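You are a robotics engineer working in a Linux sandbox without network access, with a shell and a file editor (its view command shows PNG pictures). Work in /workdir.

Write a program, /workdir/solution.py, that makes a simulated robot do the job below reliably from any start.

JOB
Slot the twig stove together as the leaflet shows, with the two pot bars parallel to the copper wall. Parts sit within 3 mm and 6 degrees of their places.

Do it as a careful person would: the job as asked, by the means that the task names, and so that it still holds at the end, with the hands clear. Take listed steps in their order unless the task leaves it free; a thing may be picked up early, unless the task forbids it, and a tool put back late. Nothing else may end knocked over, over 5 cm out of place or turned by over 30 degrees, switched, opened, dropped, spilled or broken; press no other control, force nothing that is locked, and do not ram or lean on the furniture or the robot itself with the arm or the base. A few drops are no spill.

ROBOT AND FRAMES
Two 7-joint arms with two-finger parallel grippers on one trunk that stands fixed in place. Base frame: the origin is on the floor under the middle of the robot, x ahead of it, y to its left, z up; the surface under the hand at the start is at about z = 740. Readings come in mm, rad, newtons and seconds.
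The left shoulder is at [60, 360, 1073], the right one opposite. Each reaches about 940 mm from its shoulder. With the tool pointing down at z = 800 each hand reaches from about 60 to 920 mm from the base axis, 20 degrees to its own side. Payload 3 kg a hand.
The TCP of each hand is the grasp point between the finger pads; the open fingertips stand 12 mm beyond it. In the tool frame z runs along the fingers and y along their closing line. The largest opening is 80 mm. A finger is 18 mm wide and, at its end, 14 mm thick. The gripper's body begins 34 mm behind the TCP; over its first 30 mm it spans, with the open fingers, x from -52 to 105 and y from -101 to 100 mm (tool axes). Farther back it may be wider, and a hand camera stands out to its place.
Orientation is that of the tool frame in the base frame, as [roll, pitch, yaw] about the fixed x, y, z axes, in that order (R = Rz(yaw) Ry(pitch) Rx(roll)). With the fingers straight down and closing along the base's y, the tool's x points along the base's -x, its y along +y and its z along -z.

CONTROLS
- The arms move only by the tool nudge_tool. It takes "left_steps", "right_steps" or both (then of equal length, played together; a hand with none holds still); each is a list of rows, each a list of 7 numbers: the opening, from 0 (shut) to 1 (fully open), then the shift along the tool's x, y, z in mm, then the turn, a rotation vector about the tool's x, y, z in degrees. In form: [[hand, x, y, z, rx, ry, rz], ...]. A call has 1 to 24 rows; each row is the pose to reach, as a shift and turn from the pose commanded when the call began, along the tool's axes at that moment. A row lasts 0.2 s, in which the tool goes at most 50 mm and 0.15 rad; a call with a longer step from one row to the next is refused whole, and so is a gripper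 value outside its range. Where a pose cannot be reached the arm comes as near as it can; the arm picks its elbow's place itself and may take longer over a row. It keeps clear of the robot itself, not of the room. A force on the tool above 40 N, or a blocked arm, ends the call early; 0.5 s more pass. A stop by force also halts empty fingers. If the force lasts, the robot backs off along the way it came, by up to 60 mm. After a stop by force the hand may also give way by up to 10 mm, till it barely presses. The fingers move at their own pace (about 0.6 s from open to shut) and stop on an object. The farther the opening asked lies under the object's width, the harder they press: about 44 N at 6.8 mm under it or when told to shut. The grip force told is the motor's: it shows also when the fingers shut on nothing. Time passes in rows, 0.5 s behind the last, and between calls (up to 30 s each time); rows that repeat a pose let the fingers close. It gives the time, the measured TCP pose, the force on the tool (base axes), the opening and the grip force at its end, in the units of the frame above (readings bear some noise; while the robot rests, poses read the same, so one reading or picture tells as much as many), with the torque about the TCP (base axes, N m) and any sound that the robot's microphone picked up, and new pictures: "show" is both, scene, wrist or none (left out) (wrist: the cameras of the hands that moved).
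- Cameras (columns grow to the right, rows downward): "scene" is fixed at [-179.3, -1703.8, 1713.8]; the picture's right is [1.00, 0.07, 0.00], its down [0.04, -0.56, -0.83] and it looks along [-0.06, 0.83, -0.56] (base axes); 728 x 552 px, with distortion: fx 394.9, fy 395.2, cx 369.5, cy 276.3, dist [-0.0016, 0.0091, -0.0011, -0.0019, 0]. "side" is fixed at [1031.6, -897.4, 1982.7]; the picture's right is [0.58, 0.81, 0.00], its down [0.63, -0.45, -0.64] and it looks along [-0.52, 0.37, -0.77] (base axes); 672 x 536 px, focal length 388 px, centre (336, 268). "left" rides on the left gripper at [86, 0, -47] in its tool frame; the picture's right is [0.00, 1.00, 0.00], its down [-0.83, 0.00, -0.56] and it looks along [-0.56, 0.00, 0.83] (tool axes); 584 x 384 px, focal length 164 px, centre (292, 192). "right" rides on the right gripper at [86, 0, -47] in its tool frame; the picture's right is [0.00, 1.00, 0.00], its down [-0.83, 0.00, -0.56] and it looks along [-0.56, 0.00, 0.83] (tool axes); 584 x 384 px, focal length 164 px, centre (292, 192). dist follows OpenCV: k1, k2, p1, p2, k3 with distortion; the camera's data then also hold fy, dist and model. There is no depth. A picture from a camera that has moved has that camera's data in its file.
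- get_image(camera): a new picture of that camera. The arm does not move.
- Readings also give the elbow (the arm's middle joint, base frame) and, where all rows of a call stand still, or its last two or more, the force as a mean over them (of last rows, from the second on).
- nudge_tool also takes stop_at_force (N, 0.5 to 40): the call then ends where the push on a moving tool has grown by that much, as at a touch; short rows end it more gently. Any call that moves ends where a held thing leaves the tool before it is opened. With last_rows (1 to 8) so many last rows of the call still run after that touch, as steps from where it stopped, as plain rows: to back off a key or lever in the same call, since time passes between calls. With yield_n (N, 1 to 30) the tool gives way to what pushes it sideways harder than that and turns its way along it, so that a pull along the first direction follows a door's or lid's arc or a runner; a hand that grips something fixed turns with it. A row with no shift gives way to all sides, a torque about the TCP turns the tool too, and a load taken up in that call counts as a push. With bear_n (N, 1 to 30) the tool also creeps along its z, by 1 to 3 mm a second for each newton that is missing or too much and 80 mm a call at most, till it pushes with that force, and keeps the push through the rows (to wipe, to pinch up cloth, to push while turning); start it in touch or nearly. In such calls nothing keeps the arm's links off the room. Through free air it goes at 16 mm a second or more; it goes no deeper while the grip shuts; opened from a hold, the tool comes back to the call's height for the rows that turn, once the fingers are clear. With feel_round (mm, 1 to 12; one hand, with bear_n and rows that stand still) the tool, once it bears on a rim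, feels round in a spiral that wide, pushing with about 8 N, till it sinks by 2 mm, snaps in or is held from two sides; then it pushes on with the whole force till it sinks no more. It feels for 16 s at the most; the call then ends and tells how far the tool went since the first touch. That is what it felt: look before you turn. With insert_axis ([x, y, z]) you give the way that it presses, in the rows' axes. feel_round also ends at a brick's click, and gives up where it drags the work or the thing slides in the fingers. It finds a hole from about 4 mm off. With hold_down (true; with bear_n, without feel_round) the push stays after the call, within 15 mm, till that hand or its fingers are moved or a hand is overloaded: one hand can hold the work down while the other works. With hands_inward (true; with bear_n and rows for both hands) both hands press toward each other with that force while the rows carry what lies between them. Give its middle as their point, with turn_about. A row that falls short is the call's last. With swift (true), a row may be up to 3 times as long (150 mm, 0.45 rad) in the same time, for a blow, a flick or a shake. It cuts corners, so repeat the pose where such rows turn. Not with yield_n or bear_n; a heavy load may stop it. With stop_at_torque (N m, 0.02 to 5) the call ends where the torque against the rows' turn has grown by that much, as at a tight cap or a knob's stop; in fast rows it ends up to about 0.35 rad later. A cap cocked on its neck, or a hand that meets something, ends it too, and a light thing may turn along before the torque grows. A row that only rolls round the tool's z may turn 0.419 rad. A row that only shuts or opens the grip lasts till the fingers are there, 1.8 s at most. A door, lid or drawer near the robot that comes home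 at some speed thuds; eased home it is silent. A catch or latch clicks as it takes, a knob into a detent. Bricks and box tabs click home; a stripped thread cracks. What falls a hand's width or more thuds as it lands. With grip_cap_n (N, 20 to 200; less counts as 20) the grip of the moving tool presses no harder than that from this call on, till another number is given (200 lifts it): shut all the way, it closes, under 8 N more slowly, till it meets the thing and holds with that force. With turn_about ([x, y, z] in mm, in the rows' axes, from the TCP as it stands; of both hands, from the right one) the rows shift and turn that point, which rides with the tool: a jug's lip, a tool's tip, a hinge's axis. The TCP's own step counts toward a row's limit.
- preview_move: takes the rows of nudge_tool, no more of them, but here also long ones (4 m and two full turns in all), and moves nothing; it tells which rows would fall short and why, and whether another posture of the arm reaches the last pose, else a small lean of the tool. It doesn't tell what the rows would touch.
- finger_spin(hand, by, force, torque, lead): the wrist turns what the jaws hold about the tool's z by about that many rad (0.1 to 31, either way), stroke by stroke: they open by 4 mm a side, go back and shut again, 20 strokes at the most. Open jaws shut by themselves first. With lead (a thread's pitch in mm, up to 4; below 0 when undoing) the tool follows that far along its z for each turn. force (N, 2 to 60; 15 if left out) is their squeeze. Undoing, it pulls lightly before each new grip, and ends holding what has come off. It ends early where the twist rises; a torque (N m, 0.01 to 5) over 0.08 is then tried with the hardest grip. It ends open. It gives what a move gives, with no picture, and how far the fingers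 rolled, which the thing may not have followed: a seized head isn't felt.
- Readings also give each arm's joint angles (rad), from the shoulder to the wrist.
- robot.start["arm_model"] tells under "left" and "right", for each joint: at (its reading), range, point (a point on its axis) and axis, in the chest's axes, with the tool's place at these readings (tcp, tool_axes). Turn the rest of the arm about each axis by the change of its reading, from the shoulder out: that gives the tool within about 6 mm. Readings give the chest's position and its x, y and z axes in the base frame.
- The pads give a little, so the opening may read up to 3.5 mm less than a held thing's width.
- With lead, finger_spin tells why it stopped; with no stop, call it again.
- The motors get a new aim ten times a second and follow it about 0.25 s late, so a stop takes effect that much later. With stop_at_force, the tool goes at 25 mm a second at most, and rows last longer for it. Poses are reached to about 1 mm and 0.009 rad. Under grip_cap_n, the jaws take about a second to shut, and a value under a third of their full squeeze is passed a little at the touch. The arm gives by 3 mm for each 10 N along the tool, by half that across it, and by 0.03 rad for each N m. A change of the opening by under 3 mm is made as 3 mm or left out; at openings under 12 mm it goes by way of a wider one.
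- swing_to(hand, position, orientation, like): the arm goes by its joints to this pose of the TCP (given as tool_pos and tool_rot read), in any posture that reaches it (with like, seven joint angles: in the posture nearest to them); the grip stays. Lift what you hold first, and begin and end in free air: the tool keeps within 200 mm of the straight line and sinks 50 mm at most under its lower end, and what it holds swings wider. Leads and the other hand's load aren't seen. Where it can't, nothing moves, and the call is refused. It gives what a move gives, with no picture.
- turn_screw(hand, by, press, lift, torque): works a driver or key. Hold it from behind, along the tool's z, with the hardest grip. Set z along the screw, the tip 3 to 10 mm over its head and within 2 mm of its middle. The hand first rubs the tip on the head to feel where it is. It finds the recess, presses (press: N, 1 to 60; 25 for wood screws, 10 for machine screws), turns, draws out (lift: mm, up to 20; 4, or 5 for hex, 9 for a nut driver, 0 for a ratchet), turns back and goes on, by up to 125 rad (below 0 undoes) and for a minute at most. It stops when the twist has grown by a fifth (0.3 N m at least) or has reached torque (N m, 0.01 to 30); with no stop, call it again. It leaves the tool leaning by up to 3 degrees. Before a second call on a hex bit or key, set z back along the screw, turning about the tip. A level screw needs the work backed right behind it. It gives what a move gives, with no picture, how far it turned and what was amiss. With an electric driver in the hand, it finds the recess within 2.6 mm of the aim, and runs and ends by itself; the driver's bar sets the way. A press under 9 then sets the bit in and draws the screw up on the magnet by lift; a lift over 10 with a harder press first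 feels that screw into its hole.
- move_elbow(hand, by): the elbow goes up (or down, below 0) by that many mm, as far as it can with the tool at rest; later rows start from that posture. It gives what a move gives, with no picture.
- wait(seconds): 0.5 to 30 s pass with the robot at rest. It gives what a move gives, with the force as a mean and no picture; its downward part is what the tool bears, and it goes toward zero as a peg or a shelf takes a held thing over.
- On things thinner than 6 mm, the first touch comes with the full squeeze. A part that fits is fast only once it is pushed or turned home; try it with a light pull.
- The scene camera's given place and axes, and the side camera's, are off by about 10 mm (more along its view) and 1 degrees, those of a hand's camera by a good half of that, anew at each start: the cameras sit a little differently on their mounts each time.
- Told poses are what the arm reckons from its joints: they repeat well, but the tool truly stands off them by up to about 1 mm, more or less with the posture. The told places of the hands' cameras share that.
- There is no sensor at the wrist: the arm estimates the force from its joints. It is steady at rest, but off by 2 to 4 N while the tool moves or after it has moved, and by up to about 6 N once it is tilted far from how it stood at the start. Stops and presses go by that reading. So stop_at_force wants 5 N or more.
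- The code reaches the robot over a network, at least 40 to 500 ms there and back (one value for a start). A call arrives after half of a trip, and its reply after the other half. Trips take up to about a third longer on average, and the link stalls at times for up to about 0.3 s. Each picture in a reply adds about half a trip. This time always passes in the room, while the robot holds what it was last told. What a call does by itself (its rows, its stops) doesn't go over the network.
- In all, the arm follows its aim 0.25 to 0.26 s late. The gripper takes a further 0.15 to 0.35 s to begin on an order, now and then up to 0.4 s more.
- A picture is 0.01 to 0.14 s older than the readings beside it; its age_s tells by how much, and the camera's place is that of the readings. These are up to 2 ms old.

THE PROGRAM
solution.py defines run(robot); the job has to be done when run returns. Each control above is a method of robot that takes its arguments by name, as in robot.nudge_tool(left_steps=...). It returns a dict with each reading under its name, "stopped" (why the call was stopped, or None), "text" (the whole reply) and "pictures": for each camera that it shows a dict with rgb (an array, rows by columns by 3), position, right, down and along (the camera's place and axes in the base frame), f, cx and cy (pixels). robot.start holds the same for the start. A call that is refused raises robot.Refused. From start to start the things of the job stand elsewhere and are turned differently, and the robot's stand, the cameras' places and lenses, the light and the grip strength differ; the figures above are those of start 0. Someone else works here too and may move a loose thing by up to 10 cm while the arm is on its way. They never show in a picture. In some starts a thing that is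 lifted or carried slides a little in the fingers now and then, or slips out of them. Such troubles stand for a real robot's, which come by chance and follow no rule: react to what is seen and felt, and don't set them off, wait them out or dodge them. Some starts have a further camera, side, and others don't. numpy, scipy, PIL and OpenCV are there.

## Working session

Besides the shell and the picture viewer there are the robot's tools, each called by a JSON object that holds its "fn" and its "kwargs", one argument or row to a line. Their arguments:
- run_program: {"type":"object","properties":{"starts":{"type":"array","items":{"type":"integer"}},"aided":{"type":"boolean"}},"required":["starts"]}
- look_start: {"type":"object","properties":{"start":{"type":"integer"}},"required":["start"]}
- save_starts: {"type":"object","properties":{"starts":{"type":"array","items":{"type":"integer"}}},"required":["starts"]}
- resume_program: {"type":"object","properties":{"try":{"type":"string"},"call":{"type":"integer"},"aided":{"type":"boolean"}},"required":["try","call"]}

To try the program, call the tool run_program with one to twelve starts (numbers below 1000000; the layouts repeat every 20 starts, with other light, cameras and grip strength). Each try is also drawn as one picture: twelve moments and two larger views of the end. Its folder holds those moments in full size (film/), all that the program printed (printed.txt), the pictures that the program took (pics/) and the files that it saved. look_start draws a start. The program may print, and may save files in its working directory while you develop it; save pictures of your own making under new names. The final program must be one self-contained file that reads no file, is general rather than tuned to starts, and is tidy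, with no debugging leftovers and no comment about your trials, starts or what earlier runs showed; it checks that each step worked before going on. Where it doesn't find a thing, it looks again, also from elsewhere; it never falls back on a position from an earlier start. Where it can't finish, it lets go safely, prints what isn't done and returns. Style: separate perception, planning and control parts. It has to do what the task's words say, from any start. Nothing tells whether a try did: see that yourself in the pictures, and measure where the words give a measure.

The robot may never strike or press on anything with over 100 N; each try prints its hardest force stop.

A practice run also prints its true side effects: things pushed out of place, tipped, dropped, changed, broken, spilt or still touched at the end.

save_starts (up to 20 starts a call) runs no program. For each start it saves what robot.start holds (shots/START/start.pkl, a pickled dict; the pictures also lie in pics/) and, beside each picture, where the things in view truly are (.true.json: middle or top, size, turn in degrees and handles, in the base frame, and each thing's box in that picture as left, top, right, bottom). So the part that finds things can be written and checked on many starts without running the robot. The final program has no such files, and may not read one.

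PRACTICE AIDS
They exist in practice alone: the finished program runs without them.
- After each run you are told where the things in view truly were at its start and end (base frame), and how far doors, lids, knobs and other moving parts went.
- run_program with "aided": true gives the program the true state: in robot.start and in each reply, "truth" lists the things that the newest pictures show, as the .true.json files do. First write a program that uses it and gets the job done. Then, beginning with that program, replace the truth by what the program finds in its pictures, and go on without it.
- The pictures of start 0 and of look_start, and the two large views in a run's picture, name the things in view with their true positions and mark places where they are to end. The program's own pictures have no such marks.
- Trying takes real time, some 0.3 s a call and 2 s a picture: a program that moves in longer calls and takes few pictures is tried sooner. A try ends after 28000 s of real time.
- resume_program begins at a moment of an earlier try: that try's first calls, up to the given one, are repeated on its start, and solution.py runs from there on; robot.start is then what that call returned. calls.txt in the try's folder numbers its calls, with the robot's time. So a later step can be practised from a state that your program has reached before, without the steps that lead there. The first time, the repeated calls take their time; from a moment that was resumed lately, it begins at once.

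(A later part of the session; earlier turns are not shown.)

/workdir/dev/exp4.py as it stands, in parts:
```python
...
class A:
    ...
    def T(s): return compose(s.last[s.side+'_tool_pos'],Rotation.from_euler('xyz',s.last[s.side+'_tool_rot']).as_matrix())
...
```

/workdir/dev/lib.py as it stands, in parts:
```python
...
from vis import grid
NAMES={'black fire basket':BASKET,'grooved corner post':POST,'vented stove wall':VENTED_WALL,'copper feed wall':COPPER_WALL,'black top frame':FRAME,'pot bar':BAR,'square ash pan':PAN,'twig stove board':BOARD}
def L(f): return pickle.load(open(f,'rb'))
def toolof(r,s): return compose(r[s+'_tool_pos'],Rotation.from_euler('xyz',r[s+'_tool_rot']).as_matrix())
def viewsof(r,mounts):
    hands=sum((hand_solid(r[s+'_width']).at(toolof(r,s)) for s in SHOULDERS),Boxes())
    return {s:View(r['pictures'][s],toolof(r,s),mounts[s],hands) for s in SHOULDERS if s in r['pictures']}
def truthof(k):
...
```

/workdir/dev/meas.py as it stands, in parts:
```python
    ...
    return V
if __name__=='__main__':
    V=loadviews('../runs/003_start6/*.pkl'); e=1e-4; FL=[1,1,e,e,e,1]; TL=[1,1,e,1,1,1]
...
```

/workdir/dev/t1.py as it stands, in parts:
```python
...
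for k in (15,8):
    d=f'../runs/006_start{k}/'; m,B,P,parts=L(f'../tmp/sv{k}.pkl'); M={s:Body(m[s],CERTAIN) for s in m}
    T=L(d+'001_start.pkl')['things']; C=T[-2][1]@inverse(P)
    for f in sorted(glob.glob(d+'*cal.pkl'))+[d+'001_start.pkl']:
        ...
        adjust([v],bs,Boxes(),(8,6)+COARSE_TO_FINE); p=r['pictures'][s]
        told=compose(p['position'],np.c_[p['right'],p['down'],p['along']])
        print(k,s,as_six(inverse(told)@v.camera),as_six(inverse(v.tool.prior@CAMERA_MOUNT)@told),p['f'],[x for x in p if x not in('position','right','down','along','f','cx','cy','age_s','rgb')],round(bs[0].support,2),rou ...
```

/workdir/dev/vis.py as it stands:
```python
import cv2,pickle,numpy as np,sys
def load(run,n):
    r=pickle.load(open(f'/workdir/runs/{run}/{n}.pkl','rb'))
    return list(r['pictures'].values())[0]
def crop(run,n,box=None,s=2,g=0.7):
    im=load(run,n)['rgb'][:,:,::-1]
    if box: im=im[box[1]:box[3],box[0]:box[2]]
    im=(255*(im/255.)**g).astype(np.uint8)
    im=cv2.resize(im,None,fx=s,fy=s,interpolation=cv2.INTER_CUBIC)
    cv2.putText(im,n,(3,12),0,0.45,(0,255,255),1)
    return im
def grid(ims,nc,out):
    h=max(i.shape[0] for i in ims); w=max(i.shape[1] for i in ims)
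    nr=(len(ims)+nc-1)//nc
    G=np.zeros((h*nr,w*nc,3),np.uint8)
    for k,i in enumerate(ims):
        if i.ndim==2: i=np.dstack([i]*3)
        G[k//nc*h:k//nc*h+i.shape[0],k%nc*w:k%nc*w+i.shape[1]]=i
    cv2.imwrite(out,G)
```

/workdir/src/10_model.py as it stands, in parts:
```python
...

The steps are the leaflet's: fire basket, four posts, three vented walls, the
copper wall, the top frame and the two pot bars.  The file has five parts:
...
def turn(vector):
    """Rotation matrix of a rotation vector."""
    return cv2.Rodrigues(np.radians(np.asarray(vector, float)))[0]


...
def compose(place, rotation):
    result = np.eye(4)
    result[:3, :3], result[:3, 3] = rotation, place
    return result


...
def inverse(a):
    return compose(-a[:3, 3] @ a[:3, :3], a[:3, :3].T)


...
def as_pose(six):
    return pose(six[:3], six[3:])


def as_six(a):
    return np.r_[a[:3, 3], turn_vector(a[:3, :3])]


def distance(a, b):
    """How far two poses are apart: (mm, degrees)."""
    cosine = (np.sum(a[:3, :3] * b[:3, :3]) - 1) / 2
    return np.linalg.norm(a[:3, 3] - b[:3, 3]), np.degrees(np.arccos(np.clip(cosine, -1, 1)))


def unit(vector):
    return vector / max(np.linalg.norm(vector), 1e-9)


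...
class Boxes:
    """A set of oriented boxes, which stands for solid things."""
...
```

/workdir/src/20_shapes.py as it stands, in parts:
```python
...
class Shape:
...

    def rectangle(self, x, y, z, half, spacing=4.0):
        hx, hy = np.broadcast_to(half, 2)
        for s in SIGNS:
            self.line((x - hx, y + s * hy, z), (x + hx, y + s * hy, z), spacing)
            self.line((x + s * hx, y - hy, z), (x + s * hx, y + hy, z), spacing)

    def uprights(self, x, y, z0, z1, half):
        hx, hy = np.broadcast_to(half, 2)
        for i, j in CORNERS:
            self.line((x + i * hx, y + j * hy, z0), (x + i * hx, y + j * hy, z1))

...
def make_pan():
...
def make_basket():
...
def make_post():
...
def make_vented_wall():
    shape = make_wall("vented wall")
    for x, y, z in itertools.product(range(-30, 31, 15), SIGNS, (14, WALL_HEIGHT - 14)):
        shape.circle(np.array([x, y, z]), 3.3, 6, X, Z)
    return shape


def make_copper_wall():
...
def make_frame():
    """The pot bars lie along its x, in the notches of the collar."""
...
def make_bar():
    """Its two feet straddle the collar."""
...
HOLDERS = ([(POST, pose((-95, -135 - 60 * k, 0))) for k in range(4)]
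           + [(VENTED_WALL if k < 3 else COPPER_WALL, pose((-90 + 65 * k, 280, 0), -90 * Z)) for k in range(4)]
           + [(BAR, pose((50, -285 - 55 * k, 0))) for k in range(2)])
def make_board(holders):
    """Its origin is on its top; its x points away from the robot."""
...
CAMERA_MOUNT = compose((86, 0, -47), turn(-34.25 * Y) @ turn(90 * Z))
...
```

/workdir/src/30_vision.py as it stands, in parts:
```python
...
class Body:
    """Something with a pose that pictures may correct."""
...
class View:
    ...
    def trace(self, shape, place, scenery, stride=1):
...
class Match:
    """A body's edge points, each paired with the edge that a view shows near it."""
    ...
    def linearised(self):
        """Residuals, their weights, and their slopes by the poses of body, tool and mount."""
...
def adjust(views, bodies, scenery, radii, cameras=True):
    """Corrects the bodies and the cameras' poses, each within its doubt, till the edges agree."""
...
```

```bash
cd /workdir/dev && cat > tune.py <<'E'
# joint fit of per-edge-group offsets (outward, up) over many views
import lib
from lib import *
import collections
def tagged(name,keyf,outf):
    orig=getattr(Shape,name)
    def f(self,*a,**k):
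        n=len(self.points); orig(self,*a,**k); tags=self.__dict__.setdefault('tags',{})
        for p,t in zip(self.points[n:],self.tangents[n:]):
            o=outf(p,t,*a); tags[p.tobytes()]=((self.name[-6:],name[:4])+keyf(p,t,*a),o)
    setattr(Shape,name,f)
def perp(v,t): return unit(v-t*(v@t))
tagged('rectangle',lambda p,t,x,y,z,h,*a:(z,float(np.broadcast_to(h,2)[int(abs(t[0])>.5)])),lambda p,t,x,y,z,*a:(perp(p-[x,y,z],t),Z))
tagged('uprights',lambda p,t,x,y,z0,z1,h:(z0,h),lambda p,t,x,y,*a:(np.sign((p-[x,y,0])*[1,1,0]),0*Z))
tagged('circle',lambda p,t,c,r,*a:(float(c[2]),r),lambda p,t,c,*a:(unit(p-c),Z))
tagged('profile',lambda p,t,*a:('h',round(float(p[2]),1)) if abs(t[0])>.9 else ('v',) if abs(t[2])>.9 else ('c',int(p[2]>10)) if abs(t[1])<.9 else ('x',abs(float(p[0])),round(float(p[2]),1)),lambda p,t,*a:(np.sign(p[1])*Y if abs(t[0])>.9 else np.sign(p[0])*X,Z))
NEW={s.name:s for s in(make_pan(),make_basket(),make_post(),make_frame(),make_vented_wall(),make_copper_wall(),make_bar(),make_board(HOLDERS))}
keys=sorted({v[0] for s in NEW.values() for v in s.tags.values()},key=str); KI={k:i for i,k in enumerate(keys)}; NK=2*len(keys)
HH=np.zeros((NK,NK)); GG=np.zeros(NK); CNT=np.zeros(len(keys))
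def accumulate(V,bs):
    global HH,GG
    un=bs+[v.tool for v in V]; n=6*len(un); H=np.zeros((n+NK,)*2); g=np.zeros(n+NK)
    st=np.concatenate([b.doubt for b in un])**-2.; H[:n,:n]=np.diag(st); g[:n]=st*np.concatenate([as_six(inverse(b.prior)@b.pose) for b in un])
    sol=sum((b.solid for b in bs),Boxes())
    for a,b in enumerate(bs):
        for c,v in enumerate(V):
            m=Match(v,b,sol,1.5); r,w,s=m.linearised(); J=np.zeros((len(r),n+NK)); J[:,6*a:6*a+6]=s[:,:6]; o=6*(len(bs)+c); J[:,o:o+6]=s[:,6:12]
            for i,p in enumerate(m.trace.points):
                t=b.shape.tags.get(p.tobytes())
                if t: k=KI[t[0]]; J[i,n+2*k]=s[i,:3]@t[1][0]; J[i,n+2*k+1]=s[i,:3]@t[1][1]; CNT[k]+=1
            H+=J.T*w@J; g+=J.T@(w*r)
    K=np.linalg.solve(H[:n,:n],H[:n,n:]); HH+=H[n:,n:]-H[n:,:n]@K; GG+=g[n:]-K.T@g[:n]
def report():
    C=np.linalg.inv(HH+np.eye(NK)); x=-C@GG; sd=np.sqrt(np.diag(C))
    for k,i in KI.items():
        if CNT[i]>30: print(*k,':',*['%+.2f(%.2f)'%(x[j],sd[j]) for j in(2*i,2*i+1) if sd[j]<.9],end=' | ')
if __name__=='__main__':
  for k in (2,8,15,19):
    d=f'../runs/006_start{k}/'; m=L(f'../tmp/sv{k}.pkl')[0]
    if k==15: m['right']=CAMERA_MOUNT@as_pose([.4,-2.6,2.2,.3,.46,-.4]); m['left']=CAMERA_MOUNT@as_pose([-9.6,1.5,-6.5,0,.45,-.2])
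    M={s:Body(m[s],CERTAIN) for s in m}; T=[list(t) for t in L(d+'001_start.pkl')['things']]; pan=T[-2][1]; E=collections.defaultdict(list)
    for t in T:
        if t[0]=='vented wall': t[1]=compose(t[1][:3,3]-X,turn(Y*1.6)@t[1][:3,:3])
    for f in sorted(glob.glob(d+'0*.pkl')):
        r=L(f); held=None
        if 'lost' in f or (k==2 and f>d+'034_b'): break
        if 'pre' in f: cur=min(T[:-2],key=lambda t:distance(t[1],r['P'])[0])
        if 'hover' in f: cur[1]=toolof(r,r['side'])@inverse(r['G']); held=cur
        if 'after' in f: cur[1]=pan@r['seat']
        V=viewsof(r,M); bs=[Body(t[1],(1,1,1,2,2,2) if t is held else (.5,.5,.3,.5,.5,1) if 'basket' in t[0] else (.05,)*3+(.01,)*3 if t[0]=='board' else (.5,.5,.05,.05,.05,.5) if t[0] in('ash pan','top frame') else (.5,.5,.1,1,1,.7),NEW[t[0]]) for t in T]
        for v in V.values(): v.tool.doubt*=3
        adjust(list(V.values()),bs,Boxes(),(4,)+FINE); accumulate(list(V.values()),bs)
        for s,v in V.items():
            p=r['pictures'][s]; told=compose(p['position'],np.c_[p['right'],p['down'],p['along']])
            E[s].append([as_six(inverse(told@inverse(CAMERA_MOUNT))@v.tool.pose),as_six(inverse(v.tool.prior)@v.tool.pose),as_six(inverse(v.tool.prior)@told@inverse(CAMERA_MOUNT))])
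    for s in E: e=np.array(E[s]); print(k,s,len(e),'sd cam',e[:,0].std(0),'sd tool',e[:,1].std(0),'diff',e[:,2].mean(0),e[:,2].std(0))
  report()
E
time python tune.py
```

```text
2 left 19 sd cam [0.68 0.48 0.73 0.09 0.14 0.04] sd tool [0.54 0.41 0.64 0.09 0.12 0.05] diff [ 0.16 -0.55 -0.15 -0.05  0.04  0.02] [0.5  0.35 0.33 0.04 0.06 0.04]
2 right 25 sd cam [0.5  0.5  0.81 0.11 0.12 0.07] sd tool [0.49 0.45 0.79 0.15 0.13 0.08] diff [ 0.51 -0.2   0.35 -0.02 -0.02 -0.01] [0.28 0.24 0.17 0.06 0.03 0.03]
8 left 32 sd cam [0.24 0.72 0.23 0.06 0.04 0.02] sd tool [0.29 0.3  0.23 0.06 0.04 0.04] diff [-0.72 -0.32 -0.13  0.01 -0.02 -0.06] [0.28 0.58 0.19 0.05 0.03 0.04]
8 right 16 sd cam [0.34 0.27 0.33 0.04 0.05 0.03] sd tool [0.31 0.23 0.22 0.04 0.05 0.04] diff [-0.4   0.42 -0.34  0.02  0.01 -0.08] [0.17 0.28 0.25 0.04 0.05 0.04]
15 left 29 sd cam [0.44 0.4  0.27 0.06 0.06 0.02] sd tool [0.23 0.26 0.24 0.05 0.07 0.03] diff [-0.09 -0.68 -0.1   0.06  0.02  0.  ] [0.48 0.28 0.19 0.04 0.05 0.03]
15 right 12 sd cam [0.46 0.35 0.32 0.05 0.04 0.04] sd tool [0.49 0.27 0.21 0.05 0.06 0.04] diff [-0.57 -0.14 -0.15  0.04  0.07 -0.01] [0.18 0.24 0.16 0.05 0.04 0.04]
19 left 20 sd cam [0.62 0.76 0.45 0.08 0.1  0.05] sd tool [0.6  0.41 0.39 0.09 0.11 0.06] diff [ 0.42 -0.07 -0.31 -0.03 -0.05 -0.04] [0.23 0.54 0.28 0.08 0.03 0.04]
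19 right 28 sd cam [0.32 0.43 0.42 0.07 0.08 0.04] sd tool [0.3  0.48 0.42 0.1  0.06 0.05] diff [-0.39 -0.43 -0.44  0.06 -0.02 -0.07] [0.43 0.23 0.2  0.05 0.06 0.04]
 frame rect 0 40.0 : +0.06(0.04) +0.62(0.05) |  frame rect 0 64.0 : -0.18(0.02) +0.55(0.06) |  frame rect 2.4 42.5 : +0.00(0.05) +0.78(0.09) |  frame rect 2.4 64.0 : -0.15(0.02) +0.01(0.03) | basket circ 0.0 36 : -0.13(0.06) +0.50(0.19) | basket circ 34.0 34.4 : -0.04(0.04) -0.34(0.08) | basket circ 34.0 36 : -0.20(0.03) -0.47(0.06) | board rect 0 149.5 : +0.22(0.02) -0.18(0.04) | board rect 0 15.0 : -0.07(0.04) +0.49(0.07) | board rect 0 379.5 : +0.03(0.05) +0.04(0.05) | board rect 0 57.0 : -0.09(0.08) +0.22(0.08) | board rect 0 65.5 : -0.02(0.10) +0.27(0.20) | board rect 0 7.4 : -0.04(0.03) +0.33(0.06) | board rect 0 8.3 : +0.01(0.05) +0.33(0.05) | board rect 14 15.0 : -0.05(0.02) +0.01(0.04) | board rect 14 57.0 : -0.02(0.04) -0.08(0.05) | board rect 14 7.4 : -0.02(0.02) -0.16(0.04) | board rect 8 65.5 : -0.10(0.06) -0.30(0.08) | board rect 8 8.3 : +0.05(0.03) -0.07(0.04) | d wall circ 14.0 3.3 : -0.07(0.03) +0.16(0.06) | d wall circ 67.4 3.3 : -0.07(0.03) +0.07(0.06) | d wall prof c 0 : -0.35(0.73) +0.35(0.73) | d wall prof c 1 : -0.35(0.71) -0.35(0.71) | d wall prof h 0.0 : -0.24(0.04) +0.08(0.08) | d wall prof h 81.4 : -0.02(0.03) -0.41(0.05) | d wall prof v : -0.18(0.03) | d wall prof x 46.5 81.4 : -0.06(0.09) -0.16(0.08) | d wall prof x 49.5 3.0 : -0.08(0.26) +0.28(0.77) | d wall prof x 49.5 78.4 : -0.08(0.13) -0.57(0.16) | ot bar prof c 1 : -0.33(0.71) -0.33(0.71) | ot bar prof h 0.0 : -0.30(0.17) +0.17(0.89) | ot bar prof h 24.0 : +0.08(0.02) -0.72(0.05) | ot bar prof h 3.0 : -0.24(0.13) -0.58(0.68) | ot bar prof v : -0.09(0.05) | ot bar prof x 55.0 24.0 : +0.09(0.08) -0.62(0.09) | ot bar prof x 58.0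 21.0 : -0.07(0.06) -0.63(0.09) | r post circ 112.0 1.5 : -0.01(0.03) -0.01(0.03) | r post upri 4 8 : -0.04(0.01) | r wall prof c 1 : -0.50(0.71) -0.50(0.71) | r wall prof h 0.0 : -0.01(0.11) -0.33(0.19) | r wall prof h 81.4 : -0.10(0.05) -0.50(0.05) | r wall prof v : -0.37(0.04) | r wall prof x 46.5 81.4 : -0.16(0.17) -0.35(0.13) | r wall prof x 49.5 78.4 : -0.43(0.21) -0.19(0.27) | sh pan circ 12.0 37 : +0.19(0.14) -0.56(0.37) | sh pan circ 12.0 39 : -0.01(0.08) -0.47(0.15) | sh pan circ 16.0 37 : +0.28(0.06) +0.36(0.13) | sh pan circ 16.0 39 : -0.21(0.06) +0.01(0.13) | sh pan rect 10.0 72.0 : +0.10(0.02) +0.18(0.06) | sh pan rect 12.0 11.3 : -0.17(0.04) +0.06(0.07) | sh pan rect 12.0 72.0 : +0.08(0.02) -0.64(0.04) | sh pan rect 32.0 11.3 : -0.06(0.02) -0.37(0.04) | sh pan rect 32.0 9.7 : -0.07(0.03) -0.01(0.06) | sh pan upri 12.0 11.3 : -0.10(0.01) | 
real	1m39.483s
user	1m14.416s
sys	0m0.618s
```

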